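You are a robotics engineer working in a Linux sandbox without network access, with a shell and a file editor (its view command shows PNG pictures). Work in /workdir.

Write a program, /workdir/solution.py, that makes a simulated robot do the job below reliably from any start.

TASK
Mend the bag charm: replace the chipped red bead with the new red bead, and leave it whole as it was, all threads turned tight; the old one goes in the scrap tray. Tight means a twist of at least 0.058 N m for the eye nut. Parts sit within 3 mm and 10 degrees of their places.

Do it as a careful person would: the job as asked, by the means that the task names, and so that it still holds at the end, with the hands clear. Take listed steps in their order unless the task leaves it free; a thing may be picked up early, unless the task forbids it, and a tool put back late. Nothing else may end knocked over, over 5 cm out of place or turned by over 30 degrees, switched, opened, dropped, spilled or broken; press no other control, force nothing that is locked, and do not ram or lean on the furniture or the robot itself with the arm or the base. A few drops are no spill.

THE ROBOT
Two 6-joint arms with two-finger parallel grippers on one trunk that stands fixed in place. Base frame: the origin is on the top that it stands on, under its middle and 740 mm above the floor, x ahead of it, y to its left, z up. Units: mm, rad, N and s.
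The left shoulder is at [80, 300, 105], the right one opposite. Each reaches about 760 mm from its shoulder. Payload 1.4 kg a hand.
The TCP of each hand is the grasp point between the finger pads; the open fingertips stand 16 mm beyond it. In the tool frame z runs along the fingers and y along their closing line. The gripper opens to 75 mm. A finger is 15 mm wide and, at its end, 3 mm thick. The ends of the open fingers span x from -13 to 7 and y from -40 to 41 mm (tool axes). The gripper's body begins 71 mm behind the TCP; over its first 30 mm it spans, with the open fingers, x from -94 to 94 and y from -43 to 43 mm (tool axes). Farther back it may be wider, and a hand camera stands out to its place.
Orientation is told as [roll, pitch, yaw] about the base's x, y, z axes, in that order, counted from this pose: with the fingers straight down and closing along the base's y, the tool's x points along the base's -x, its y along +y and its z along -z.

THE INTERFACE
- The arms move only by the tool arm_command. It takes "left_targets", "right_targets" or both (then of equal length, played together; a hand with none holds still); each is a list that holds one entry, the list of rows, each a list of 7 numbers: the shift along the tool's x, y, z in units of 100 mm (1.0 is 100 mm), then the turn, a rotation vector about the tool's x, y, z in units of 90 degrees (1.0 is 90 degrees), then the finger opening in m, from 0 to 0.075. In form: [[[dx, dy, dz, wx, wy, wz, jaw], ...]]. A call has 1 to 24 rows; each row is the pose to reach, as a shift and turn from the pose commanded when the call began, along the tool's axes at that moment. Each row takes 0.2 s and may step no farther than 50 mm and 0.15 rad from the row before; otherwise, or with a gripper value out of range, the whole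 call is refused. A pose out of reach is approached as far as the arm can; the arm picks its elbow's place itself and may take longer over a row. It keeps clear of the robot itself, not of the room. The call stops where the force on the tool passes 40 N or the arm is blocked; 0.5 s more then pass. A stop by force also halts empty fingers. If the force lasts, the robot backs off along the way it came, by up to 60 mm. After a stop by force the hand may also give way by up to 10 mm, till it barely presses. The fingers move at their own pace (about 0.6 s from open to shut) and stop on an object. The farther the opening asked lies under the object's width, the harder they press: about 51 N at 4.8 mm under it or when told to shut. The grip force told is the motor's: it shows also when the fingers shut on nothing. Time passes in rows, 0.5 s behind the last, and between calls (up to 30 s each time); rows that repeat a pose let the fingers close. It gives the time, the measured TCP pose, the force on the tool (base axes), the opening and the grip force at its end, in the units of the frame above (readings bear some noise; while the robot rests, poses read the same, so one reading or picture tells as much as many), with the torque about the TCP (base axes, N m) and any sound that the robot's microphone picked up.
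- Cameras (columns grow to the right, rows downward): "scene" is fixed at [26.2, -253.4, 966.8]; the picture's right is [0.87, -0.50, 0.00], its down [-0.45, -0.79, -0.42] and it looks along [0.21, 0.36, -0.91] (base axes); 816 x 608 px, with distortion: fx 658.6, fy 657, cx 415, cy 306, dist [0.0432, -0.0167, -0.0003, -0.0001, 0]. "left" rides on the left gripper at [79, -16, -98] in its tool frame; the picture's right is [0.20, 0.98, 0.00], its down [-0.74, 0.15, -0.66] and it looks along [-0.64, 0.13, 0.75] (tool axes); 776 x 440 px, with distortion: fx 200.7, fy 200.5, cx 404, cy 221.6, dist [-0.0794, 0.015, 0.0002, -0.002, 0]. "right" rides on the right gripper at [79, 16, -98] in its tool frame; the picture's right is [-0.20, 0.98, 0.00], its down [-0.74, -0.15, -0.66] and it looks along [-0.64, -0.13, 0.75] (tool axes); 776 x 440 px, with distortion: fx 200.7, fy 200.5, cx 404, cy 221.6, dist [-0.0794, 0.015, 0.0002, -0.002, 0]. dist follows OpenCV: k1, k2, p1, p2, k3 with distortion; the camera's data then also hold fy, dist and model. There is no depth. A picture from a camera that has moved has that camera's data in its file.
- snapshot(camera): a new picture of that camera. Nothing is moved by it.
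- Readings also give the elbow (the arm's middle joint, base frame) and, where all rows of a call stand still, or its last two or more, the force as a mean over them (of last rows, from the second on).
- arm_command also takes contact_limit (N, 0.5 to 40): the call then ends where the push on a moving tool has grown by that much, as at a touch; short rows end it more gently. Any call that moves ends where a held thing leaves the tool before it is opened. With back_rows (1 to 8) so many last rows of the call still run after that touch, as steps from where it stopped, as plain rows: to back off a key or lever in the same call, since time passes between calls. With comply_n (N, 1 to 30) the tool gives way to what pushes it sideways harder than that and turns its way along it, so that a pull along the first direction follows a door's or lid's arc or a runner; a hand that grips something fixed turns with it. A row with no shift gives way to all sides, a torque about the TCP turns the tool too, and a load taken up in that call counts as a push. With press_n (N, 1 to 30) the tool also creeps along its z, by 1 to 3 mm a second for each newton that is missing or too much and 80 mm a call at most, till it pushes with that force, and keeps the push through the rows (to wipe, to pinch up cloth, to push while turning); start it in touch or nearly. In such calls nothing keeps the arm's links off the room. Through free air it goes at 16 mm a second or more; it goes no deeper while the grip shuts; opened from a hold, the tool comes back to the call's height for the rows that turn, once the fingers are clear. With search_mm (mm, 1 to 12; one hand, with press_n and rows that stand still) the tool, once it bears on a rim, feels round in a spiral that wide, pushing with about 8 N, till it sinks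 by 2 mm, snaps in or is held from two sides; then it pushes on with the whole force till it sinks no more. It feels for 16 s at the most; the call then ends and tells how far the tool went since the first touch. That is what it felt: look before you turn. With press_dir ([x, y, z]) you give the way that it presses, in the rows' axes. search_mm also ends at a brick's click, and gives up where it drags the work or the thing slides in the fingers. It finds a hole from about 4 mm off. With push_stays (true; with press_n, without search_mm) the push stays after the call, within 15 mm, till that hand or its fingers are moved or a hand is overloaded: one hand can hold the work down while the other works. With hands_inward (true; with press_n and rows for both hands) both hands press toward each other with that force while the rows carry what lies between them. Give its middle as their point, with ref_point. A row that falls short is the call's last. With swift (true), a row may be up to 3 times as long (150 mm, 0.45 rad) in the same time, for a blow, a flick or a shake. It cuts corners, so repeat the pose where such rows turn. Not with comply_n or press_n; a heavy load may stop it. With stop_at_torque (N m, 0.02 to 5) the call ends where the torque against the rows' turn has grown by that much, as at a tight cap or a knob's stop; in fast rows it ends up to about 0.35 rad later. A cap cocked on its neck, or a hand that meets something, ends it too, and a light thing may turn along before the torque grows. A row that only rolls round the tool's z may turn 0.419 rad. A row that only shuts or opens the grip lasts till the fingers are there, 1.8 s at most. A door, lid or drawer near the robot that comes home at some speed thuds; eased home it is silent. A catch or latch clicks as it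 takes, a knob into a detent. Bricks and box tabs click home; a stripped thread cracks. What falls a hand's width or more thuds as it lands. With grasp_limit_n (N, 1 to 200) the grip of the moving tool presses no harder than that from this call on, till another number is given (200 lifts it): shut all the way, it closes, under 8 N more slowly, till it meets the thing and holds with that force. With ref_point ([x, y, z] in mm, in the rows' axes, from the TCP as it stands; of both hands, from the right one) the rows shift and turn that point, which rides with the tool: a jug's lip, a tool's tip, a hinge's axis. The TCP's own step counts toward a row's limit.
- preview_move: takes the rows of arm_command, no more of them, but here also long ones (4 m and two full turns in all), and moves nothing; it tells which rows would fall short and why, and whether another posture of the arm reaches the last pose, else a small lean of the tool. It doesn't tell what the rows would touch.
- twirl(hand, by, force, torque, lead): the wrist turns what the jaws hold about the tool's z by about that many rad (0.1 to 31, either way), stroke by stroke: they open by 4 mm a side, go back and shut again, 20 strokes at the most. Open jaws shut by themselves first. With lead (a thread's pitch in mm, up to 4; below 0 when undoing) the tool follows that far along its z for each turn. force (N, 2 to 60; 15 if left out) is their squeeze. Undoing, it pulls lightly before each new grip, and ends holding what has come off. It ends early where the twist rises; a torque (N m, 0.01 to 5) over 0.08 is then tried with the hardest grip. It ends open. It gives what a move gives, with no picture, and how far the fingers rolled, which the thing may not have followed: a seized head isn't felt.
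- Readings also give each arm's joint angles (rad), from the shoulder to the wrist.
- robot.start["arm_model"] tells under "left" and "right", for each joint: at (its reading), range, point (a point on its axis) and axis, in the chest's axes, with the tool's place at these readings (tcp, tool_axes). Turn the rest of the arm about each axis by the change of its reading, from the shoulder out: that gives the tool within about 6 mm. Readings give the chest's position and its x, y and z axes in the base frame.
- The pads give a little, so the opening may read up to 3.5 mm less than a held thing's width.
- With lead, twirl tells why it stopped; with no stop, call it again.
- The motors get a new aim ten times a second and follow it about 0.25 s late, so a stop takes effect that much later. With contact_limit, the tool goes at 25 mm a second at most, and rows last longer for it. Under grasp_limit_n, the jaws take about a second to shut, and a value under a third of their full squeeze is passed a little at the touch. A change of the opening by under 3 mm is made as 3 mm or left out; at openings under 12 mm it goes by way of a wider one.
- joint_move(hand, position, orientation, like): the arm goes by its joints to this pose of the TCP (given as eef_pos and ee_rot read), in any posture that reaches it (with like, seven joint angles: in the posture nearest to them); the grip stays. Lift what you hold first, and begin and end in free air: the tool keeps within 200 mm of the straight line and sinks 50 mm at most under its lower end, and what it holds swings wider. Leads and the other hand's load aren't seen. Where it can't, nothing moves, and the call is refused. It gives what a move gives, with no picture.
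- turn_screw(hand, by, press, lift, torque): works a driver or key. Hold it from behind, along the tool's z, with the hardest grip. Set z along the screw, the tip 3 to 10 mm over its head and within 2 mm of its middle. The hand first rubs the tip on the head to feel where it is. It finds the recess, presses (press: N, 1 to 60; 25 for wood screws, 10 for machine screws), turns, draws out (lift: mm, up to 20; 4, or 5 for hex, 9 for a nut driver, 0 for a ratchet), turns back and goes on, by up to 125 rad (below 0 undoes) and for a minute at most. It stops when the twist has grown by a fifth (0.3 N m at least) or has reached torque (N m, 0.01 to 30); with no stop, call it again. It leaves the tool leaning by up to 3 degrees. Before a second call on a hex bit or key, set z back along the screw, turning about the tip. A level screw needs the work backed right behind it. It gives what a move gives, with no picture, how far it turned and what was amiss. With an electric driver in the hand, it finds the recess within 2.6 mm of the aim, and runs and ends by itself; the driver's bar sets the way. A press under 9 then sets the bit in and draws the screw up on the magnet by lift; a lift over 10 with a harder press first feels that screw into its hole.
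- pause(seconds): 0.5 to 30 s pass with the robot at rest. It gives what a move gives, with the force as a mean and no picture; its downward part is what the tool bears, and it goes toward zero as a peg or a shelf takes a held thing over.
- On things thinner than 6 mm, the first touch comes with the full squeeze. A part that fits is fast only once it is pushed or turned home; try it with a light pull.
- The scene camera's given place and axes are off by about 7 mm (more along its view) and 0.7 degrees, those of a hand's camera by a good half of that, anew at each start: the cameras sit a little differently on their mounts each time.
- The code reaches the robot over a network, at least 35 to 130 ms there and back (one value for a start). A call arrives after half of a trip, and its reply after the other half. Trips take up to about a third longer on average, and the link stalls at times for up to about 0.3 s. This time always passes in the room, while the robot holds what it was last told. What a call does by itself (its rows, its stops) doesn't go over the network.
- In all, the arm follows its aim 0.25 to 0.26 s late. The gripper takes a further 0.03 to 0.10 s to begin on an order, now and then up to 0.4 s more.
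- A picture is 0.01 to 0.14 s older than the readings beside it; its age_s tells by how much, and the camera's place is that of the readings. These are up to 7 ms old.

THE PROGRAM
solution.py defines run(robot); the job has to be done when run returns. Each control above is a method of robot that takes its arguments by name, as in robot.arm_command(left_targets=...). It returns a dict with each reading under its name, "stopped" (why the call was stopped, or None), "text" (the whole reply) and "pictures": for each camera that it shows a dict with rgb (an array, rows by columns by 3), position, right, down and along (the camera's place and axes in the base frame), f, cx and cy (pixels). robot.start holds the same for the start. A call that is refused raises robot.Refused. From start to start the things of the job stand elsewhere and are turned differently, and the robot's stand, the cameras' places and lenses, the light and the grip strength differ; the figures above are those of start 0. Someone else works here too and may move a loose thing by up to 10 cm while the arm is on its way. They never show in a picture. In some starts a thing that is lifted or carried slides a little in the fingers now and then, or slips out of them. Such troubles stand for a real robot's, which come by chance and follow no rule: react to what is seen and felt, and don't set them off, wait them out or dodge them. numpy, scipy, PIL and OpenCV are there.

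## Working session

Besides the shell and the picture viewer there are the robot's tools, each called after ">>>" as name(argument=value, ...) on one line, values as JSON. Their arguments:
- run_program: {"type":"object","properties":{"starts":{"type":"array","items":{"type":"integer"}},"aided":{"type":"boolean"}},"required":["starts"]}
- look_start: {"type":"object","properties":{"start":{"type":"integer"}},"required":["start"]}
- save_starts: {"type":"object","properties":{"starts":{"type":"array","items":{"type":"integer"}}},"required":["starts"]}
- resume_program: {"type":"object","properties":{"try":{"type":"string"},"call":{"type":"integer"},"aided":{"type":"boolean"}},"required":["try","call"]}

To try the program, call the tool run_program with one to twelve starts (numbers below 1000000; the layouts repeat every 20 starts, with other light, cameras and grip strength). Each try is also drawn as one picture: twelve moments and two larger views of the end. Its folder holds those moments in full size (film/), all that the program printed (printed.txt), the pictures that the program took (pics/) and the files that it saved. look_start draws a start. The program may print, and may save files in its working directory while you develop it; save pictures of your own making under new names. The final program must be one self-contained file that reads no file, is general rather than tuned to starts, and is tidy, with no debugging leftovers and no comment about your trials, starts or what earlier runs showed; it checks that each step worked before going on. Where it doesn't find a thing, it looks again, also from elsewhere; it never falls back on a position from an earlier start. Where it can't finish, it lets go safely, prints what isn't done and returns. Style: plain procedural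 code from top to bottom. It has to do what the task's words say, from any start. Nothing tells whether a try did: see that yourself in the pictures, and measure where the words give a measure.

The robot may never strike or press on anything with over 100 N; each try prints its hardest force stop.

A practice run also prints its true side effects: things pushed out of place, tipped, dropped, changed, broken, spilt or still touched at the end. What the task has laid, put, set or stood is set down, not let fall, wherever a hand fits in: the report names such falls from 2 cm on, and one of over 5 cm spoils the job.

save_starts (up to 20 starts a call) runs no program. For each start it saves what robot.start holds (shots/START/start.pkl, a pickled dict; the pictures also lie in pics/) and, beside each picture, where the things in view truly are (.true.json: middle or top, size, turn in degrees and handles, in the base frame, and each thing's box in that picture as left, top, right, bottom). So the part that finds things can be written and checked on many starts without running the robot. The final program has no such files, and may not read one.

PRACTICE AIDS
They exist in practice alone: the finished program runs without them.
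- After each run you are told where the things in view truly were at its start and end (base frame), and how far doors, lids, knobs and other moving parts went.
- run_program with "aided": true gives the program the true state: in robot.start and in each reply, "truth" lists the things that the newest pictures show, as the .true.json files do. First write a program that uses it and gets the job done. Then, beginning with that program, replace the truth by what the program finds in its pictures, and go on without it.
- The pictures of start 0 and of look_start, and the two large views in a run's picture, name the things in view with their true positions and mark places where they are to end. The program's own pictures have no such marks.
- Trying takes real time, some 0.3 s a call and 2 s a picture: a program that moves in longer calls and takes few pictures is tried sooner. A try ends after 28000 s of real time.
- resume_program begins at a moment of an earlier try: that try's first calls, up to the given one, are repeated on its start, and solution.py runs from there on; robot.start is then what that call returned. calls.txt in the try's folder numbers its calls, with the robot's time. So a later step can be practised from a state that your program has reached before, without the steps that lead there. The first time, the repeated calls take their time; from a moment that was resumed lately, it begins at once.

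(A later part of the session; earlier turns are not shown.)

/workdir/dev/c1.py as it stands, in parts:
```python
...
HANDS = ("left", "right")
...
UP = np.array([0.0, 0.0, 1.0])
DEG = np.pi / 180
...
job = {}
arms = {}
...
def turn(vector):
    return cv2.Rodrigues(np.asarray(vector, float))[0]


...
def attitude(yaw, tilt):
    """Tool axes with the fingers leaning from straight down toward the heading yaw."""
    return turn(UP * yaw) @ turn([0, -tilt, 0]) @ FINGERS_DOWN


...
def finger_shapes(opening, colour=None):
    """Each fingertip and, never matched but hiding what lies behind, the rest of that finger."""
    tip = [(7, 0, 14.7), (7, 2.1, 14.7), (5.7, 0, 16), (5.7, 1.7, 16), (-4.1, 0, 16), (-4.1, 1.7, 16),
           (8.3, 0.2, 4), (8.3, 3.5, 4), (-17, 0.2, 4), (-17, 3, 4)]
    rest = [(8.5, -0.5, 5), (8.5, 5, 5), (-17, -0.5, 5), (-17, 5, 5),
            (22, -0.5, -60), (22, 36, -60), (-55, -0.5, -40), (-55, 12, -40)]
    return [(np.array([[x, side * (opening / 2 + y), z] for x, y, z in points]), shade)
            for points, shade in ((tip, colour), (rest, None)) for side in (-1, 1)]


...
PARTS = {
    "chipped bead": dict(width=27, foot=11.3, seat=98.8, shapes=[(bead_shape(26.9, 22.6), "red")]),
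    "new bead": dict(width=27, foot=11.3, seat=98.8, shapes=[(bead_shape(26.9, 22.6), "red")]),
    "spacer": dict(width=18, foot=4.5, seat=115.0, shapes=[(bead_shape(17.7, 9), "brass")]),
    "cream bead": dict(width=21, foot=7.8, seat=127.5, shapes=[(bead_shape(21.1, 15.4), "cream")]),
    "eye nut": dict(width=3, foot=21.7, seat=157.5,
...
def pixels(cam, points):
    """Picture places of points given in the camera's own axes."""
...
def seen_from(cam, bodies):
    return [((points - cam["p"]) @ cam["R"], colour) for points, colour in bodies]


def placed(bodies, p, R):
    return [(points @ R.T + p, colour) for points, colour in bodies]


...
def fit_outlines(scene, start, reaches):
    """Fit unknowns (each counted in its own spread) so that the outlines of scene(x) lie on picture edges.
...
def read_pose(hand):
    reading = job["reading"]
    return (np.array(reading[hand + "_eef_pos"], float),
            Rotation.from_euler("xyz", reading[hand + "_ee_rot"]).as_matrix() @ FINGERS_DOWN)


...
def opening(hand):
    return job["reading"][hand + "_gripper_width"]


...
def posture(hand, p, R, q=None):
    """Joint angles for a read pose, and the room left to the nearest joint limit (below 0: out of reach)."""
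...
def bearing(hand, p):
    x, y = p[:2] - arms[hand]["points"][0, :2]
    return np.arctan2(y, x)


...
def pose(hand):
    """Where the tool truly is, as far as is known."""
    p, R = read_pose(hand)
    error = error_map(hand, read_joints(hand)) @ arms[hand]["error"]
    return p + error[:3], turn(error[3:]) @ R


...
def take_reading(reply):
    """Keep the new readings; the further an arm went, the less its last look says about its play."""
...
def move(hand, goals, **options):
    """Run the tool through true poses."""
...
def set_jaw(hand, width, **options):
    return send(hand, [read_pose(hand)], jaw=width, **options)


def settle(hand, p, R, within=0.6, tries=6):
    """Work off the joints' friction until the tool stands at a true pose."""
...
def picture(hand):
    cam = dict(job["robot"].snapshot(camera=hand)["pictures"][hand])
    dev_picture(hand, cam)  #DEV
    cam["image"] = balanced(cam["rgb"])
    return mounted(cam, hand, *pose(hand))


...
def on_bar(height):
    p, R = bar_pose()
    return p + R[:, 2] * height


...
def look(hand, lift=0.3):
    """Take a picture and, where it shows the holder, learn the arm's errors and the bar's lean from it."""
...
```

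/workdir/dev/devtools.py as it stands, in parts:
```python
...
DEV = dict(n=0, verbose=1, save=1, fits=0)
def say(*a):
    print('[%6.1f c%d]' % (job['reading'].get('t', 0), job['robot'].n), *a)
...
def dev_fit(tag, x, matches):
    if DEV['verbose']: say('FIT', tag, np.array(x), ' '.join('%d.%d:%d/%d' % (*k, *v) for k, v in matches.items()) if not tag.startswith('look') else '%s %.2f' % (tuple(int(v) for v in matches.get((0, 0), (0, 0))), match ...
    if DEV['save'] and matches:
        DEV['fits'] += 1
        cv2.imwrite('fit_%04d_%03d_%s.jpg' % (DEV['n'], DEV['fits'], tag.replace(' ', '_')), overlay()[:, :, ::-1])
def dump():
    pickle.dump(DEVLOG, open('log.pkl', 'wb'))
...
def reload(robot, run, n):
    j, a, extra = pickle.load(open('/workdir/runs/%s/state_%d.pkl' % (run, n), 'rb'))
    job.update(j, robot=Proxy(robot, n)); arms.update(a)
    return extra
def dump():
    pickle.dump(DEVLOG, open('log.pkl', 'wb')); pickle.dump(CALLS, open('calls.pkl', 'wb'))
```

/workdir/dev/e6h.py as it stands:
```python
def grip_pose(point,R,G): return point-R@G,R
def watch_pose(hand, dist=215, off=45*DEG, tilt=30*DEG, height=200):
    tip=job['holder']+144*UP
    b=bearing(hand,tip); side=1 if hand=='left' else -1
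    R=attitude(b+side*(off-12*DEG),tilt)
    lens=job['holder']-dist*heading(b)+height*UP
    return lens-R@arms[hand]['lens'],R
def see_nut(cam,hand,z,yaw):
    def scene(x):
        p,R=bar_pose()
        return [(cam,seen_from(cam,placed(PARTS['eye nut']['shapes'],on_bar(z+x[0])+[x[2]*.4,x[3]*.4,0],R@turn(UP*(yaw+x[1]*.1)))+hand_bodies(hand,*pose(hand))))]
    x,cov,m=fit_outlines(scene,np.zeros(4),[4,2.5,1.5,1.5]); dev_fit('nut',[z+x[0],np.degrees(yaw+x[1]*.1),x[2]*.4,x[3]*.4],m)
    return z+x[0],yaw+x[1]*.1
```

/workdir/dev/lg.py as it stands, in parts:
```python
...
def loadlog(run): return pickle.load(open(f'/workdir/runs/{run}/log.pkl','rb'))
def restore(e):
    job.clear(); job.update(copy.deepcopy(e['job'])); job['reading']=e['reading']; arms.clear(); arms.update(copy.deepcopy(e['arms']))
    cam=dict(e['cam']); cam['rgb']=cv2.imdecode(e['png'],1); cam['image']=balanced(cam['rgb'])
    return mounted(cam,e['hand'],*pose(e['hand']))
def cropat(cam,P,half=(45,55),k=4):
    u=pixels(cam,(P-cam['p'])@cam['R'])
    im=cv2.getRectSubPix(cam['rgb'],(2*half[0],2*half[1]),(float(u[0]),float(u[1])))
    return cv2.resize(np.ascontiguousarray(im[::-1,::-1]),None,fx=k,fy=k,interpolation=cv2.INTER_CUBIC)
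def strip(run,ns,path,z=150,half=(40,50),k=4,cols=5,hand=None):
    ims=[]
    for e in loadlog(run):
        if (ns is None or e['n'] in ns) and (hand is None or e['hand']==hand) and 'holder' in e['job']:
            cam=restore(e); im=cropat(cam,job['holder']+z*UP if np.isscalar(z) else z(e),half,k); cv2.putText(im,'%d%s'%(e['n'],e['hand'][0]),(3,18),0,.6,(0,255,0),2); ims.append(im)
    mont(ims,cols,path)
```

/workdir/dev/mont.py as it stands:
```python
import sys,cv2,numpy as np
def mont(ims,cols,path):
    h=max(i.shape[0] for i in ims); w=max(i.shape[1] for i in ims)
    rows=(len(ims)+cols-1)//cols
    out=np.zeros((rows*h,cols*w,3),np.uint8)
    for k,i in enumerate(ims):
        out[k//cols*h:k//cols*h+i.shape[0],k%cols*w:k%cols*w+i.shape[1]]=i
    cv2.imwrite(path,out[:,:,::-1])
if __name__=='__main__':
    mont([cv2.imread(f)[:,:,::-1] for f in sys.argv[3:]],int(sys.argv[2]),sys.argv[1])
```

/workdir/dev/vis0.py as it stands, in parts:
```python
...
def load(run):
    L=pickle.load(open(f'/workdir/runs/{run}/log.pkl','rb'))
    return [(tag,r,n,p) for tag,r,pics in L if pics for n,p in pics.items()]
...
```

```bash
cd /workdir/dev; cut -c1-200 ../runs/011_start3/printed.txt | head -16
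```

```text
[  85.9 c62] TEXT ['stopped in row 21 (left hand): the torque grew by the amount asked; the commanded pose is now the measured one']
[  92.4 c68] lim 0.03 step 3.5 yaw -114.9 [ 0.012 -0.033  0.013] tool z -0.004 [0.6, -0.5, 0.1] 2.9 51.7
[ 102.6 c75] back yaw -36.4 [-0.042 -0.008 -0.055] tool z 0.042 [0.5, 0.4, 0.1] 2.9 52.2
[ 117.2 c77] TEXT ['stopped in row 24 (left hand): the torque grew by the amount asked; the commanded pose is now the measured one']
[ 123.7 c83] lim 0.05 step 3.5 yaw -125.1 [ 0.017 -0.033  0.043] tool z -0.035 [-0.1, -0.2, -0.5] 2.9 52.4
[ 134.3 c90] back yaw -36.5 [-0.062 -0.02  -0.048] tool z 0.033 [0.5, 0.6, 0.4] 2.9 51.9
[ 146.9 c92] TEXT ['stopped in row 24 (left hand): the torque grew by the amount asked; the commanded pose is now the measured one']
[ 153.5 c98] lim 0.07 step 3.5 yaw -125.0 [ 0.025 -0.027  0.013] tool z -0.010 [1.5, -0.2, -0.2] 2.9 52.1
[ 164.1 c105] back yaw -36.5 [ 0.028 -0.002 -0.067] tool z 0.071 [1.1, -0.6, 0.1] 2.9 52.2
[ 172.3 c107] TEXT ['stopped in row 12 (left hand): the torque grew by the amount asked; the commanded pose is now the measured one']
[ 178.8 c113] lim 0.05 step 7.0 yaw -123.2 [ 0.002 -0.015  0.007] tool z -0.002 [0.8, -1.3, 0.3] 2.9 52.3
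[ 189.2 c120] back yaw -36.2 [-0.015  0.008 -0.068] tool z 0.058 [0.9, -0.3, 0.2] 2.9 51.9
[ 199.7 c128] 120 yaw -117.6 [-0.    -0.022  0.12 ] tool z -0.106 [-1.5, -0.4, -0.3] 2.9 52.0
[ 206.3 c133] shut l p [ -3.1   1.8 170.1] yaw -27.7 tilt 20.0 F [-0.4, 0.2, 0.3] T [0.02, -0.01, 0.0] w 18.1 52.2 
[ 213.9 c140] 125 yaw -31.8 [0.017 0.063 0.122] tool z -0.121 [1.3, -1.1, 1.9] 18.1 52.1
[ 221.8 c147] 135 yaw -42.9 [0.03  0.055 0.16 ] tool z -0.156 [0.3, -2.0, 2.1] 18.1 52.1
```

```bash
cd /workdir/dev; cat > t9.py <<'EOF'
from lg import *
import json,glob
j,a,_=pickle.load(open('../runs/008_start3/state_8.pkl','rb')); job.update(j); arms.update(a)
for h in HANDS: arms[h]['error'][:]=0
print(np.degrees(arms['left']['range']))
L={}
for s in range(20):
    d={}
    for f in glob.glob(f'../shots/{s}/pics/*.true.json'):
        t=json.load(open(f)); t=t if isinstance(t,list) else t.get('things',t)
        for e in t: d[e['name']]=e
    L[s]=d
    print(s,*[(k.split()[0],np.round(d[k].get('middle',d[k].get('top'))[:2]).astype(int).tolist(),d[k].get('turn')) for k in ('charm bar','red bead','scrap tray','bead sorting tray') if k in d])
pickle.dump(L,open('layouts.pkl','wb'))
def room(h,P,dyaw,t):
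    R=attitude(bearing(h,P)+dyaw*DEG,t*DEG); return np.degrees(posture(h,P-R@[1,0,12.5],R)[1])
for x in (205,255):
  for y in (0,50,100,150):
    print(x,y,'right room z160 by tilt 15..40',[int(room('right',np.array([x,y,162.]),0,t)) for t in (15,20,25,30,35,40)],'left t20 by dyaw',[int(room('left',np.array([x,y,160.]),d,20)) for d in (-75,-60,-45,0,45,60,75)],'t25',[int(room('left',np.array([x,y,160.]),d,25)) for d in (-60,-45,0,45,60)],'z185',int(room('left',np.array([x,y,185.]),0,20)))
EOF
python3 t9.py
```

```text
[[-148.  173.]
 [ -88.  118.]
 [   2.  175.]
 [ -88.   88.]
 [   2.  178.]
 [-118.  118.]]Traceback (most recent call last):
  File "/workdir/dev/t9.py", line 13, in <module>
    print(s,*[(k.split()[0],np.round(d[k].get('middle',d[k].get('top'))[:2]).astype(int).tolist(),d[k].get('turn')) for k in ('charm bar','red bead','scrap tray','bead sorting tray') if k in d])
                                     ~~~~~~~~~~~~~~~~~~~~~~~~~~~~~~~~~~^^^^
TypeError: 'NoneType' object is not subscriptable
```

```bash
cd /workdir/dev; f=$(ls ../shots/7/pics/*scene*.true.json | head -1); python3 -c "
import json;t=json.load(open('$f'));print(type(t));print(str(t)[:900])"
```

```text
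<class 'dict'>
{'time_s': 0.0, 'things': [{'name': 'wooden bead', 'centre': [255.0, 100.0, 50.0], 'size': [21.0, 21.0, 18.0], 'yaw': -90.0, 'tilt': 0, 'foot_top_z': [41.0, 59.0], 'box': [381, 361, 397, 373]}, {'name': 'turquoise bead', 'centre': [255.0, 100.0, 69.0], 'size': [24.0, 24.0, 20.0], 'yaw': -90.0, 'tilt': 0, 'foot_top_z': [59.0, 79.0], 'box': [379, 348, 398, 364]}, {'name': 'brass spacer bead', 'centre': [255.0, 100.0, 83.0], 'size': [18.0, 18.0, 9.0], 'yaw': -90.0, 'tilt': 0, 'foot_top_z': [79.0, 88.0], 'box': [381, 346, 396, 353]}, {'name': 'red bead', 'centre': [330.0, -32.0, 16.0], 'size': [27.0, 27.0, 23.0], 'yaw': -88.0, 'tilt': 0, 'foot_top_z': [4.0, 27.0], 'box': [482, 419, 504, 442]}, {'name': 'brass spacer bead', 'centre': [255.0, 100.0, 115.0], 'size': [18.0, 18.0, 9.0], 'yaw': -90.0, 'tilt': 0, 'foot_top_z': [111.0, 120.0], 'box': [380, 327, 395, 336]}, {'name': 'cream bead', 'ce
```

```bash
cd /workdir/dev; sed -i "s/d\[k\].get('middle',d\[k\].get('top'))/d[k]['centre']/; s/d\[k\].get('turn')/int(d[k]['yaw'])/" t9.py; python3 t9.py
```

```text
[[-148.  173.]
 [ -88.  118.]
 [   2.  175.]
 [ -88.   88.]
 [   2.  178.]
 [-118.  118.]]
0 ('charm', [205, 100], -90) ('red', [263, -41], -116) ('scrap', [230, -160], -90) ('bead', [235, 295], -90)
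1 ('charm', [255, 50], -90) ('red', [304, -63], -71) ('scrap', [280, -210], -90) ('bead', [285, 245], -90)
2 ('charm', [255, 50], -90) ('red', [276, -85], -112) ('scrap', [280, -210], -90) ('bead', [285, 245], -90)
3 ('charm', [255, 100], -90) ('red', [273, -17], -89) ('scrap', [280, -160], -90) ('bead', [285, 295], -90)
4 ('charm', [255, 50], -90) ('red', [292, -76], -83) ('scrap', [280, -210], -90) ('bead', [285, 245], -90)
5 ('charm', [255, 150], -90) ('red', [301, 12], -66) ('scrap', [280, -110], -90) ('bead', [285, 345], -90)
6 ('charm', [205, 50], -90) ('red', [177, -81], -123) ('scrap', [230, -210], -90) ('bead', [235, 245], -90)
7 ('charm', [255, 100], -90) ('red', [330, -32], -88) ('scrap', [151, 65], 173) ('bead', [285, 295], -90)
8 ('charm', [255, 100], -90) ('red', [211, -25], -107) ('scrap', [280, -160], -90) ('bead', [285, 295], -90)
9 ('charm', [255, 0], -90) ('red', [335, -138], -97) ('scrap', [280, -260], -90) ('bead', [285, 195], -90)
10 ('charm', [255, 150], -90) ('red', [208, 19], -115) ('scrap', [280, -110], -90) ('bead', [285, 345], -90)
11 ('charm', [255, 50], -90) ('red', [215, -86], -86) ('scrap', [280, -210], -90) ('bead', [285, 245], -90)
12 ('charm', [255, 50], -90) ('red', [329, -69], -86) ('scrap', [280, -210], -90) ('bead', [285, 245], -90)
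13 ('charm', [255, 0], -90) ('red', [308, -134], -71) ('scrap', [280, -260], -90) ('bead', [285, 195], -90)
14 ('charm', [205, 100], -90) ('red', [208, -42], -106) ('scrap', [230, -160], -90) ('bead', [235, 295], -90)
15 ('red', [335, -26], -106) ('scrap', [280, -160], -90) ('bead', [285, 295], -90)
16 ('charm', [255, 50], -90) ('red', [289, -72], -71) ('scrap', [280, -210], -90) ('bead', [285, 245], -90)
17 ('charm', [255, 50], -90) ('red', [201, -84], -83) ('scrap', [280, -210], -90) ('bead', [285, 245], -90)
18 ('charm', [255, 50], -90) ('red', [332, -89], -105) ('scrap', [280, -210], -90) ('bead', [285, 245], -90)
19 ('charm', [255, 0], -90) ('red', [282, -119], -86) ('scrap', [280, -260], -90) ('bead', [285, 195], -90)
205 0 right room z160 by tilt 15..40 [14, 21, 27, 33, 40, 46] left t20 by dyaw [3, 9, 14, 21, 14, 9, 3] t25 [12, 18, 27, 18, 12] z185 15
205 50 right room z160 by tilt 15..40 [11, 19, 26, 33, 40, 48] left t20 by dyaw [4, 10, 14, 21, 14, 10, 4] t25 [12, 18, 27, 18, 12] z185 15
205 100 right room z160 by tilt 15..40 [4, 14, 23, 31, 39, 47] left t20 by dyaw [4, 9, 13, 19, 13, 9, 4] t25 [10, 16, 24, 16, 10] z185 14
205 150 right room z160 by tilt 15..40 [-57, 1, 16, 27, 36, 45] left t20 by dyaw [2, 7, 11, 17, 11, 7, 2] t25 [7, 13, 21, 13, 7] z185 11
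255 0 right room z160 by tilt 15..40 [13, 20, 27, 33, 40, 47] left t20 by dyaw [1, 8, 13, 20, 13, 8, 2] t25 [11, 18, 27, 18, 11] z185 14
255 50 right room z160 by tilt 15..40 [9, 17, 25, 33, 40, 48] left t20 by dyaw [4, 9, 14, 21, 14, 10, 4] t25 [12, 18, 27, 18, 12] z185 15
255 100 right room z160 by tilt 15..40 [-1, 11, 21, 30, 38, 47] left t20 by dyaw [4, 10, 14, 21, 14, 10, 4] t25 [11, 18, 26, 18, 11] z185 15
255 150 right room z160 by tilt 15..40 [-57, -57, 11, 24, 34, 44] left t20 by dyaw [4, 9, 13, 19, 13, 9, 4] t25 [10, 16, 24, 16, 10] z185 14
```

```bash
cd /workdir/dev; cat > e9.py <<'EOF'
def run(robot):
  try:
    reload(robot,'008_start3',8)
    h='left'; out=[]
    def go(d,n,tail=0,**o):
        p,R=read_pose(h)
        rows=[[*(R.T@d*k/n/100),0,0,0,0.035] for k in list(range(1,n+1))+[n]*tail]
        t0=job['reading']['t']
        r=job['robot'].arm_command(left_targets=[np.array(rows).tolist()],**o); take_reading(r)
        return read_pose(h)[0]-p, r['t']-t0
    for name,L,n,tail,o in (('0.1',2.4,24,0,{}),('0.2',2.4,12,0,{}),('0.4',2.4,6,0,{}),('0.8',2.4,3,0,{}),('2.4',2.4,1,0,{}),('2.4 tail',2.4,1,4,{}),('contact',2.4,3,0,dict(contact_limit=8))):
        D=[]
        for sgn in (1,-1):
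            for k in range(6):
                d,t=go(UP*L*sgn,n,tail,**o); D.append(d)
        D=np.array(D); print(name,'t %.1f'%t,'std',D[[1,2,3,4,5]].std(0),D[7:].std(0)); print(D.T)
  finally:
    dump()
EOF
cat c1.py devtools.py e6h.py e9.py > ../solution.py
```

```text
(no output)
```

>>> resume_program(try="008_start3", call=8)

```text
start 3: the program ran to its end; ended at 188 s after 84 calls; force stops 0; side effects: none; picture: runs/012_start3/film.png
truly, at the start (base frame, mm): wooden bead middle [255.0, 100.0, 50.0], turned -90.0 degrees; turquoise bead middle [255.0, 100.0, 69.0], turned -90.0 degrees; brass spacer bead middle [255.0, 100.0, 83.0], turned -90.0 degrees; red bead middle [273.0, -17.0, 16.0], turned -89.0 degrees; brass spacer bead middle [255.0, 100.0, 115.0], turned -90.0 degrees; cream bead middle [255.0, 100.0, 128.0], turned -90.0 degrees; eye nut middle [255.0, 100.0, 152.0], turned -90.0 degrees; chipped red bead middle [255.0, 100.0, 99.0], turned -90.0 degrees; charm scrap top [280.0, -160.0, 4.0], turned -90.0 degrees; bead sorting tray middle [285.0, 295.0, 5.0], turned -90.0 degrees; scrap tray middle [280.0, -160.0, 9.0], turned -90.0 degrees; charm bar middle [255.0, 100.0, 80.0], turned -90.0 degrees; leaflet middle [627.0, 100.0, 203.0], turned -90.0 degrees; new bead tray middle [273.0, -17.0, 5.0], turned -89.0 degrees
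truly, at the end (base frame, mm): wooden bead middle [255.0, 100.0, 50.0], turned -90.0 degrees; turquoise bead middle [255.0, 100.0, 69.0], turned -90.0 degrees; brass spacer bead middle [255.0, 100.0, 83.0], turned -90.0 degrees; red bead middle [273.0, -17.0, 16.0], turned -89.0 degrees; brass spacer bead middle [255.0, 100.0, 115.0], turned -90.0 degrees; cream bead middle [255.0, 100.0, 128.0], turned -90.0 degrees; eye nut middle [255.0, 100.0, 152.0], turned -90.0 degrees; chipped red bead middle [255.0, 100.0, 99.0], turned -90.0 degrees; charm scrap top [280.0, -160.0, 4.0], turned -90.0 degrees; charm bar middle [255.0, 100.0, 80.0], turned -90.0 degrees; scrap tray middle [280.0, -160.0, 9.0], turned -90.0 degrees; new bead tray middle [273.0, -17.0, 5.0], turned -89.0 degrees; bead sorting tray middle [285.0, 295.0, 5.0], turned -90.0 degrees; leaflet middle [627.0, 100.0, 203.0], turned -90.0 degrees
0.1 t 5.4 std [0.97 0.75 0.3 ] [0.36 0.4  0.75]
[[ 1.  -0.5  0.9  0.7 -1.5  1.   0.  -0.2  0.5  0.3 -0.5 -0.1]
 [-0.3  1.1 -0.2 -0.3  0.5 -1.1  0.1  0.4 -0.1 -0.2 -0.2  0.8]
 [ 1.4  2.2  2.9  2.3  2.3  2.  -0.7 -2.8 -3.4 -2.2 -1.2 -2.9]]
0.2 t 3.0 std [0.65 0.61 1.24] [0.45 0.44 0.78]
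[[ 0.5 -0.6  1.1 -0.5 -0.5  0.2 -0.2  0.3  0.1  0.3  0.  -0.9]
 [-0.3  0.   0.1  1.  -0.9 -0.2  0.2  0.4 -0.7 -0.1  0.4 -0.4]
 [ 1.3  2.5  4.5  0.6  2.6  2.2 -1.4 -2.2 -3.2 -3.3 -1.3 -1.8]]
0.4 t 1.8 std [0.57 0.45 1.02] [0.7  0.32 0.54]
[[ 0.5 -0.8  0.1 -0.3  0.5  0.8 -0.2 -0.1 -1.   1.2  0.  -0.1]
 [ 0.  -0.1  0.5 -0.2 -0.5  0.7 -0.3  0.1  0.4 -0.5 -0.2  0.2]
 [ 1.3  2.4  3.3  0.5  3.1  2.9 -1.1 -2.3 -3.5 -2.  -2.8 -3.1]]
0.8 t 1.2 std [0.56 0.47 1.07] [0.5  0.47 0.6 ]
[[ 0.1  0.4 -0.3 -0.5 -0.3  1.  -0.2 -0.3  0.2  0.8 -0.7 -0.1]
 [ 0.1  0.4  0.1 -0.2  1.  -0.3 -0.3 -0.9  0.  -0.4  0.5  0. ]
 [ 0.   2.   5.   2.2  2.8  2.7 -0.8 -2.7 -3.6 -2.  -3.1 -2.1]]
2.4 t 0.8 std [0.27 0.52 0.52] [0.61 0.57 0.73]
[[ 0.   0.5 -0.1 -0.3 -0.1 -0.1  0.5 -0.1 -0.3  0.9  0.4 -0.9]
 [ 0.5 -0.7 -0.7  0.5  0.1  0.4  0.5  0.1 -1.1  0.6 -0.1 -0.5]
 [ 0.4  3.   3.3  3.2  1.9  2.5  0.  -2.3 -3.4 -3.9 -1.9 -2.7]]
2.4 tail t 1.6 std [0.22 0.56 0.6 ] [0.41 0.24 0.96]
[[-0.1  0.3 -0.1 -0.1  0.3  0.4  0.  -0.8  0.5 -0.1 -0.2 -0.2]
 [ 0.4  0.3 -0.1  0.5  0.1 -1.1  0.2  0.1  0.2 -0.2  0.2 -0.4]
 [ 0.7  1.9  3.6  3.2  2.4  2.6 -0.4 -2.9 -3.9 -2.4 -1.3 -3.8]]
contact t 1.2 std [0.24 0.58 0.43] [0.3  0.33 0.48]
[[-0.3  0.4  0.   0.  -0.2 -0.3  0.1  0.  -0.2  0.3  0.4 -0.4]
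 [-0.4 -0.3  0.8  0.4  0.7 -0.7  0.2  0.  -0.6 -0.3  0.   0.4]
 [ 1.   2.6  3.5  2.3  2.4  2.9 -0.8 -3.4 -2.6 -2.5 -1.9 -2.8]]
```

```bash
cd /workdir/dev; python3 -c "
from lg import *
ims=[]
for e in loadlog('009_start3'):
    if e['n'] in (199,200,202,203):
        cam=restore(e); im=cropat(cam,job['holder']+140*UP,(18,24),12)
        ims.append(im); print(e['n'],np.linalg.norm(cam['p']-job['holder']-140*UP))
mont(ims,4,'/tmp/a.png')
"
```

```text
199 165.1016842953347
200 234.36485104806547
202 178.4044829951591
203 234.36485104806547
```

View /tmp/a.png

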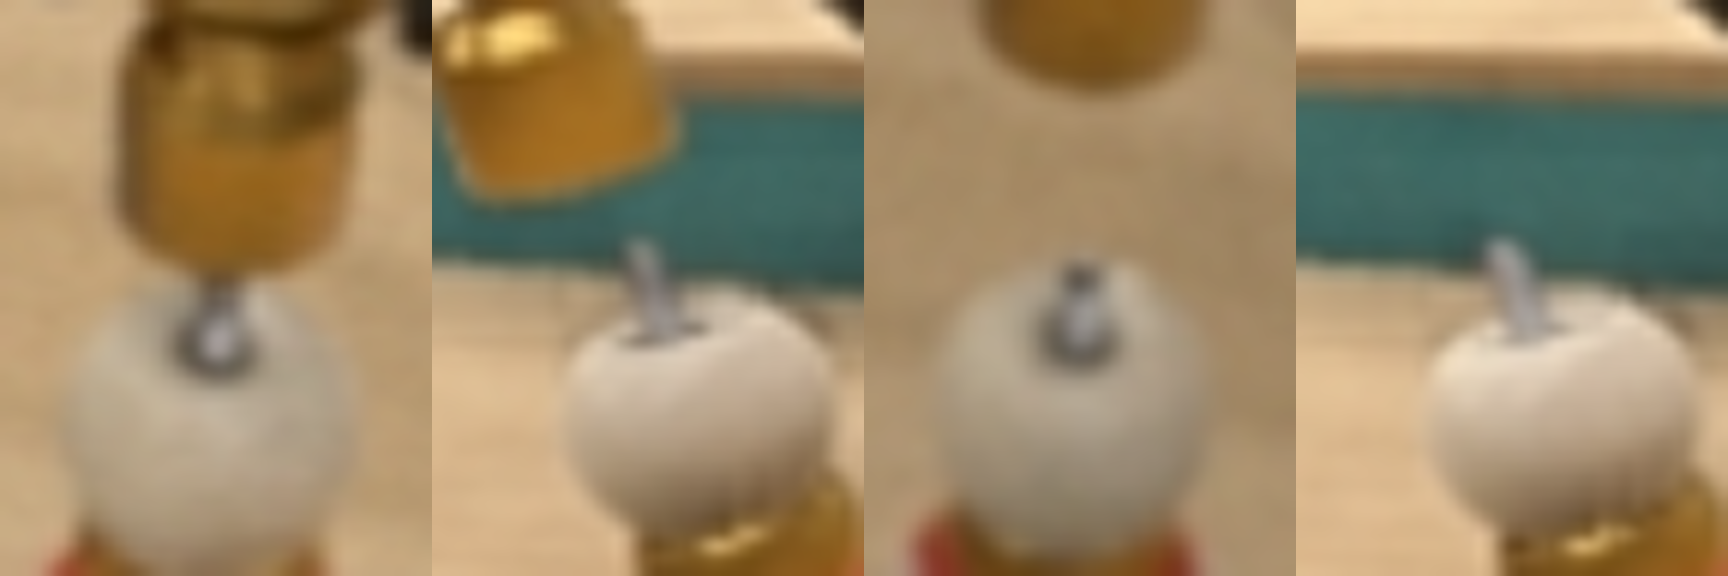

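```bash
cd /workdir/dev; cat > e10.py <<'EOF'
def see_part(name,cams,p,R,spread=2.0,tilt=4*DEG):
    shapes=PARTS[name]['shapes']
    def at(x): return p+spread*x[:3],turn([tilt*x[3],tilt*x[4],0])@R
    fingers=sum([placed(finger_shapes(opening(h)),*pose(h)) for h in HANDS],[])
    def scene(x): return [(cam,seen_from(cam,placed(shapes,*at(x))+fingers)) for cam in cams]
    x,cov,m=fit_outlines(scene,np.zeros(5),[5,3,2,1.5,1.5]); dev_fit('part',np.r_[x[:3]*spread,x[3:]*tilt/DEG],m)
    return at(x)
def run(robot):
  try:
    x=reload(robot,'009_start3',203)
    h='left'; C=job['holder']; T=20*DEG; G=np.array([1,0,12.5]); job['lean'][:]=0
    R=pose(h)[1]; yaw=np.arctan2(R[1,1],R[0,1])-np.pi/2
    Rn=turn(UP*(yaw+np.pi/2))
    move(h,[grip_pose(C+169*UP,attitude(yaw,T),G)],pace=8)
    def measure():
        cams=[look('right'),look(h)]; p,R=pose(h)
        pn,Rm=see_part('eye nut',cams,p+R@G,Rn); foot=pn-Rm[:,2]*21.7
        say('foot',foot-on_bar(144),'in hand',R.T@(foot-p),'lean',job['lean']); return R.T@(foot-p)
    F=measure(); DEV['verbose']=0
    for off in ([0,0],[1.2,0],[-1.2,0],[0,1.2],[0,-1.2],[2.2,0],[-2.2,0],[0,2.2],[0,-2.2],[3.2,0],[0,3.2]):
        top=C+np.r_[off,147]
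        settle(h,*grip_pose(top,attitude(yaw,T),F),within=0.7,tries=4)
        F=measure()
        st=move(h,[grip_pose(top-9*UP,attitude(yaw,T),F)],pace=1.5,contact_limit=4)
        p,R=pose(h); say('OFF',off,'reached',p+R@F-C,st and st[:60],job['reading']['left_ft_force']); picture('right')
        move(h,[grip_pose(top,attitude(yaw,T),F)],pace=4)
  finally:
    dump()
EOF
cat c1.py devtools.py e6h.py e10.py > ../solution.py
```

```text
(no output)
```

>>> resume_program(try="009_start3", call=203)

```text
start 3: the program ran to its end; ended at 384 s after 94 calls; force stops 0; side effects: charm eye is still touched; picture: runs/013_start3/film.png
truly, at the start (base frame, mm): wooden bead middle [255.0, 100.0, 50.0], turned -90.0 degrees; turquoise bead middle [255.0, 100.0, 69.0], turned -90.0 degrees; brass spacer bead middle [255.0, 100.0, 83.0], turned -90.0 degrees; red bead middle [273.0, -17.0, 16.0], turned -89.0 degrees; brass spacer bead middle [255.0, 100.0, 115.0], turned -90.0 degrees; cream bead middle [255.0, 100.0, 128.0], turned -90.0 degrees; eye nut middle [255.0, 100.0, 152.0], turned -90.0 degrees; chipped red bead middle [255.0, 100.0, 99.0], turned -90.0 degrees; charm scrap top [280.0, -160.0, 4.0], turned -90.0 degrees; bead sorting tray middle [285.0, 295.0, 5.0], turned -90.0 degrees; scrap tray middle [280.0, -160.0, 9.0], turned -90.0 degrees; charm bar middle [255.0, 100.0, 80.0], turned -90.0 degrees; leaflet middle [627.0, 100.0, 203.0], turned -90.0 degrees; new bead tray middle [273.0, -17.0, 5.0], turned -89.0 degrees
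truly, at the end (base frame, mm): wooden bead middle [255.0, 100.0, 50.0], turned -88.0 degrees; turquoise bead middle [255.0, 100.0, 69.0], turned -88.0 degrees; brass spacer bead middle [255.0, 100.0, 83.0], turned -88.0 degrees; red bead middle [273.0, -17.0, 16.0], turned -89.0 degrees; brass spacer bead middle [255.0, 100.0, 115.0], turned -88.0 degrees; cream bead middle [255.0, 100.0, 128.0], turned -87.0 degrees; eye nut middle [255.0, 103.0, 162.0], turned 90.0 degrees; chipped red bead middle [255.0, 100.0, 99.0], turned -88.0 degrees; charm scrap top [280.0, -160.0, 4.0], turned -90.0 degrees; charm bar middle [255.0, 100.0, 80.0], turned -89.0 degrees; new bead tray middle [273.0, -17.0, 5.0], turned -89.0 degrees; scrap tray middle [280.0, -160.0, 9.0], turned -90.0 degrees; bead sorting tray middle [285.0, 295.0, 5.0], turned -90.0 degrees; leaflet middle [627.0, 100.0, 203.0], turned -90.0 degrees
e tool changed  [0.0, 0.5, -0.2]
[ 356.8 c254] foot [ 1.91 -0.15  3.8 ] in hand [ 8.47  0.43 33.15] lean [ 0.   -0.   -0.11]
[ 358.5 c255] TEXT ["stopped in row 3 (left hand): the force on the tool changed by as much as was asked; the commanded pose now lies on the row's line, as far along as the tool got"]
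[ 358.5 c255] OFF [2.2, 0] reached [  1.36   0.08 146.37] stopped in row 3 (left hand): the force on the tool changed  [-1.2, 0.5, -1.6]
[ 361.0 c261] foot [-1.73  0.43  3.21] in hand [ 8.46  0.48 33.07] lean [ 0.   -0.   -0.09]
[ 362.5 c262] TEXT ["stopped in row 3 (left hand): the force on the tool changed by as much as was asked; the commanded pose now lies on the row's line, as far along as the tool got"]
[ 362.5 c262] OFF [-2.2, 0] reached [ -2.38   0.31 146.02] stopped in row 3 (left hand): the force on the tool changed  [0.8, 0.9, -0.5]
[ 366.7 c270] foot [0.16 1.21 4.36] in hand [ 8.5   0.38 33.08] lean [ 0.   -0.   -0.06]
[ 368.2 c271] TEXT ["stopped in row 3 (left hand): the force on the tool changed by as much as was asked; the commanded pose now lies on the row's line, as far along as the tool got"]
[ 368.2 c271] OFF [0, 2.2] reached [ -0.94   2.13 145.25] stopped in row 3 (left hand): the force on the tool changed  [-0.4, 0.8, -0.4]
[ 372.4 c279] foot [-0.47 -2.04  2.5 ] in hand [ 8.6  0.4 32.9] lean [ 0.   -0.   -0.14]
[ 374.0 c280] TEXT ["stopped in row 3 (left hand): the force on the tool changed by as much as was asked; the commanded pose now lies on the row's line, as far along as the tool got"]
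[ 374.0 c280] OFF [0, -2.2] reached [ -0.96  -3.48 146.51] stopped in row 3 (left hand): the force on the tool changed  [0.6, -0.4, -0.1]
[ 377.3 c287] foot [2.73 0.68 3.28] in hand [ 8.43  0.44 33.19] lean [ 0.    0.   -0.12]
[ 379.1 c288] TEXT ["stopped in row 4 (left hand): the force on the tool changed by as much as was asked; the commanded pose now lies on the row's line, as far along as the tool got"]
[ 379.1 c288] OFF [3.2, 0] reached [  3.98  -0.33 146.64] stopped in row 4 (left hand): the force on the tool changed  [-0.2, 0.5, -1.2]
[ 381.6 c294] foot [0.46 3.5  3.31] in hand [ 8.26  0.51 33.34] lean [ 0.   -0.   -0.14]
[ 383.4 c295] TEXT ["stopped in row 4 (left hand): the force on the tool changed by as much as was asked; the commanded pose now lies on the row's line, as far along as the tool got"]
[ 383.4 c295] OFF [0, 3.2] reached [ -0.58   3.39 143.61] stopped in row 4 (left hand): the force on the tool changed  [-0.5, 1.2, -0.6]
```

```bash
cd /workdir/dev; grep -v TEXT ../runs/013_start3/printed.txt | cut -c1-200 | head -8; python3 -c "
from lg import *
strip('013_start3',None,'/tmp/b.png',z=148,half=(22,32),k=6,cols=7,hand='right')
"
```

```text
[ 326.4 c205] FIT look right [-0.1  -0.13 -0.24 -0.02 -0.24  0.58 -0.09 -0.08 -0.01] (125, 127) 0.87
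[ 326.4 c206] FIT look left [-0.22 -0.49  0.27  0.19  0.43 -0.02  0.11 -0.18 -0.06] (138, 140) 0.87
[ 326.4 c206] FIT part [-0.53  0.72 -0.04 -0.73 -0.26] 1.0:50/52 1.1:21/44
[ 326.4 c206] foot [-0.21 -1.12  3.03] in hand [ 8.6   0.34 32.87] lean [ 0.   -0.   -0.06]
[ 330.0 c212] foot [0.05 0.02 4.04] in hand [ 8.59  0.3  32.98] lean [ 0.    0.   -0.08]
[ 331.6 c213] OFF [0, 0] reached [ -0.08  -0.47 146.75] stopped in row 3 (left hand): the force on the tool changed  [0.8, 0.0, -0.2]
[ 334.9 c220] foot [ 1.96 -0.03  3.71] in hand [ 8.53  0.32 33.14] lean [ 0.   -0.   -0.07]
[ 336.7 c221] OFF [1.2, 0] reached [  1.38  -0.35 144.79] stopped in row 4 (left hand): the force on the tool changed  [-0.7, 0.9, -0.8]
```

View /tmp/b.png

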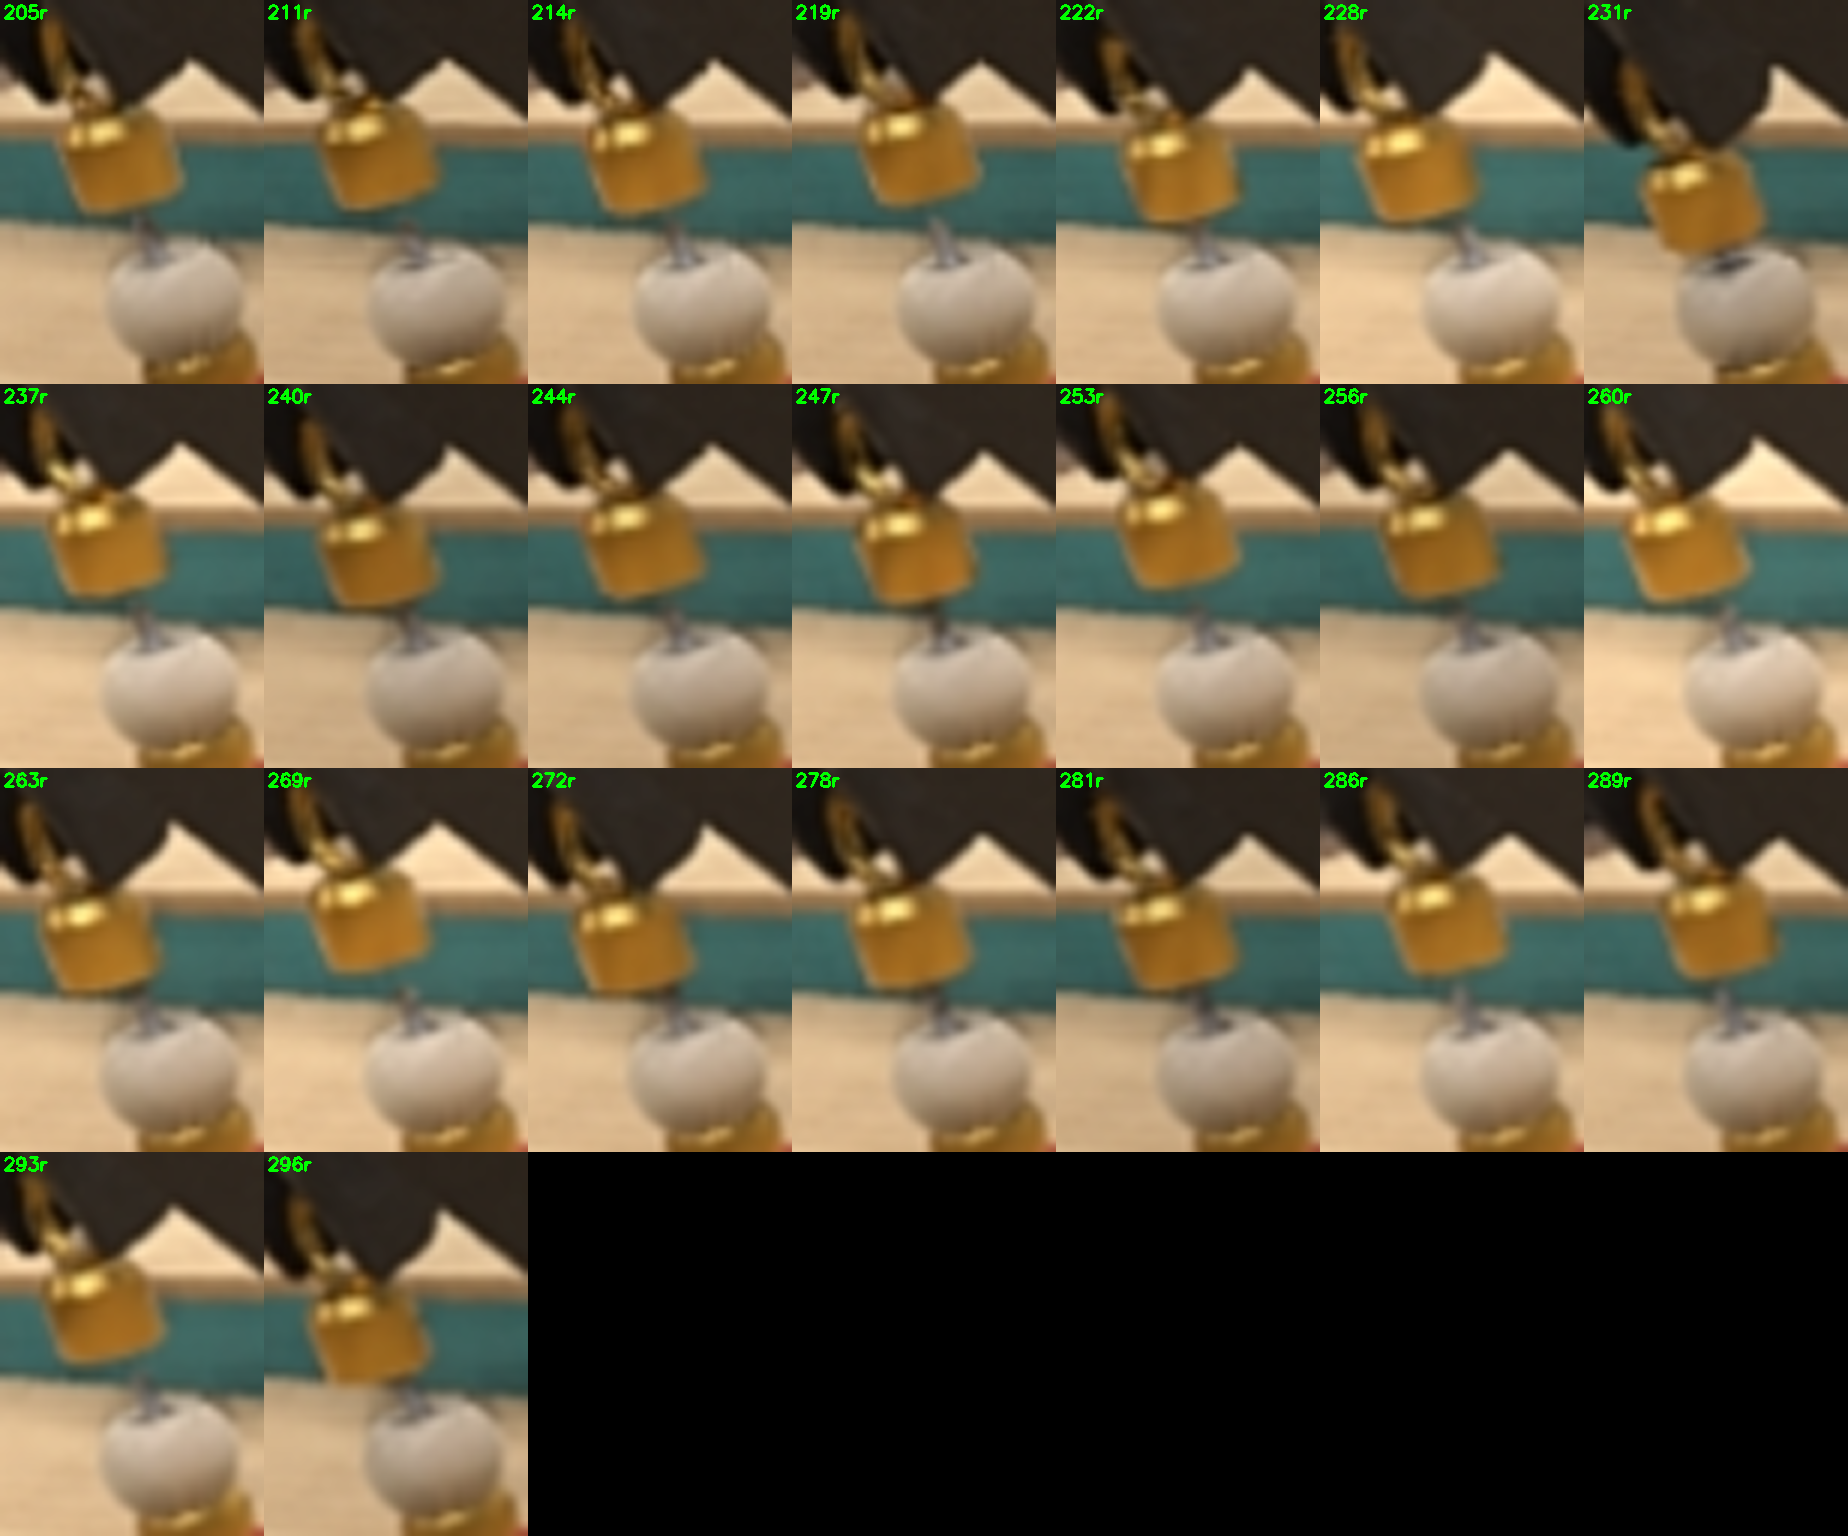

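```bash
cd /workdir/dev; cat > t10.py <<'EOF'
from lg import *
for e in loadlog('013_start3'):
    if e['n']==205:
        cam=restore(e); P=job['holder']+150*UP
        c=(P-cam['p'])@cam['R']; print(c,np.degrees(np.arccos(c[2]/np.linalg.norm(c))),pixels(cam,c))
        im=cam['rgb'].copy()
        for h in HANDS:
            for pts,_ in seen_from(cam,placed(finger_shapes(opening(h)),*pose(h))):
                print(h,pts[:,2].min())
                u=pixels(cam,pts); cv2.polylines(im,[cv2.convexHull(np.clip(u,-3000,3000).astype(np.int32))],True,(0,255,0),1)
        cv2.imwrite('/tmp/a.png',cv2.resize(im[::-1,::-1,::-1],None,fx=2,fy=2))
EOF
python3 t10.py
```

```text
[139.95   8.04 184.71] 37.195874556601666 [549.18 229.97]
left 162.3398538246991
left 170.18042331848955
left 100.49203072805439
left 119.51332263899899
right 126.14362285042203
right 115.60566956430807
right 68.98945214370342
right 54.1934694484608
```

View /tmp/a.png

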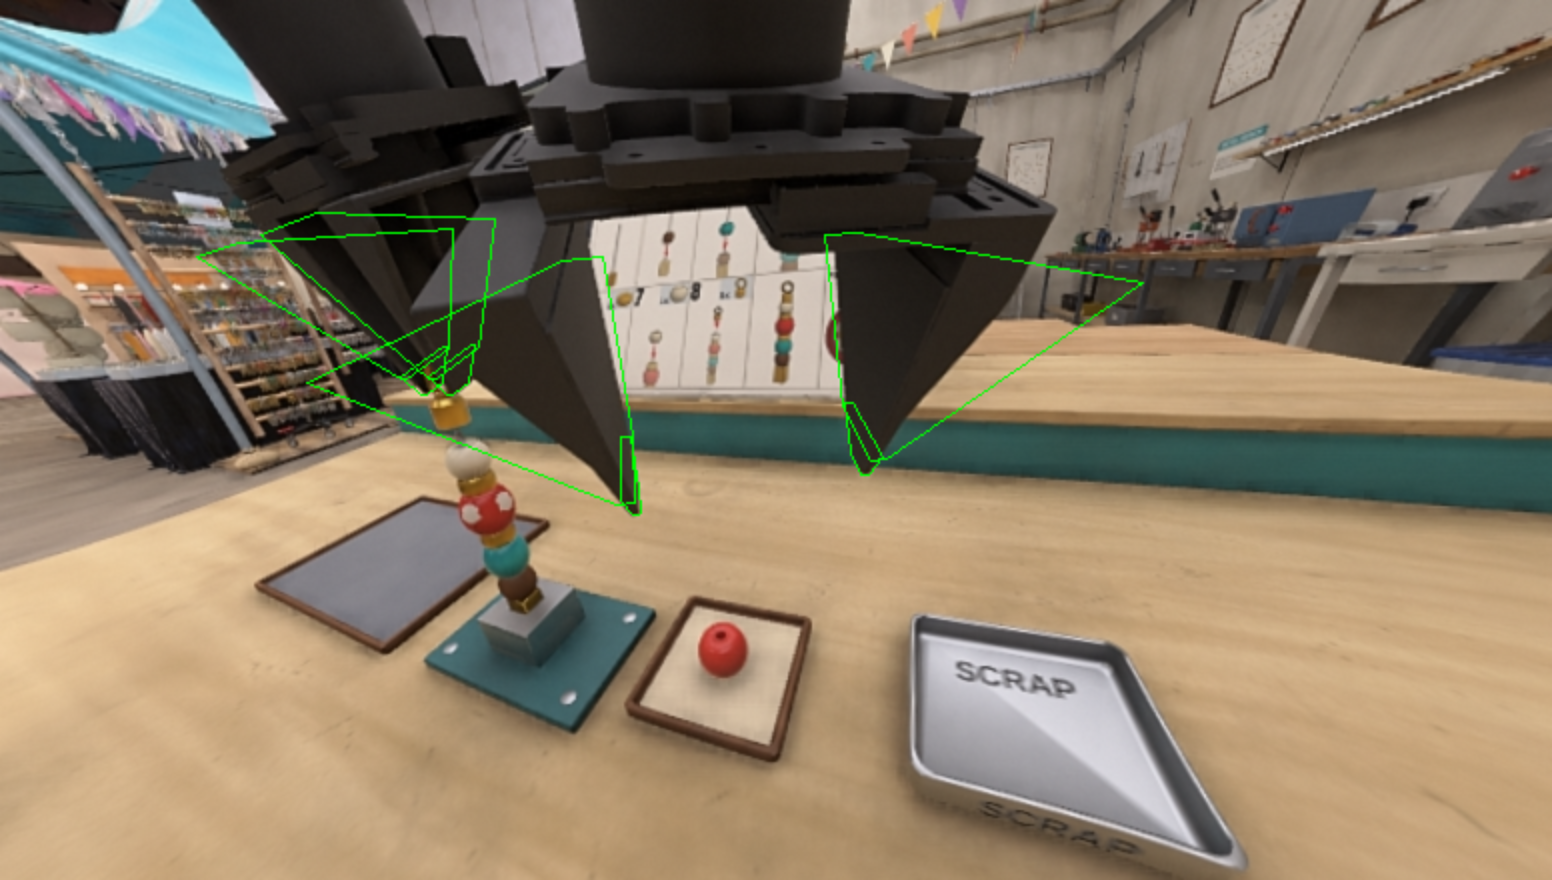

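```bash
cd /workdir/dev; sed -i 's/(22, 36, -60)/(22, 25, -60)/' c1.py; python3 - <<'EOF'
s=open('e10.py').read()
s=s.replace("    def measure():","    set_jaw('right',12)\n    def measure():")
s=s.replace("st=move(h,[grip_pose(top-9*UP,attitude(yaw,T),F)],pace=1.5,contact_limit=4)","st=move(h,[grip_pose(top-8.5*UP,attitude(yaw,T),F)],pace=1.5)")
s=s.replace("[3.2,0],[0,3.2]","[3.2,0],[0,3.2],[-3.2,0],[0,-3.2]")
open('e10.py','w').write(s)
EOF
cat c1.py devtools.py e6h.py e10.py > ../solution.py
```

```text
(no output)
```

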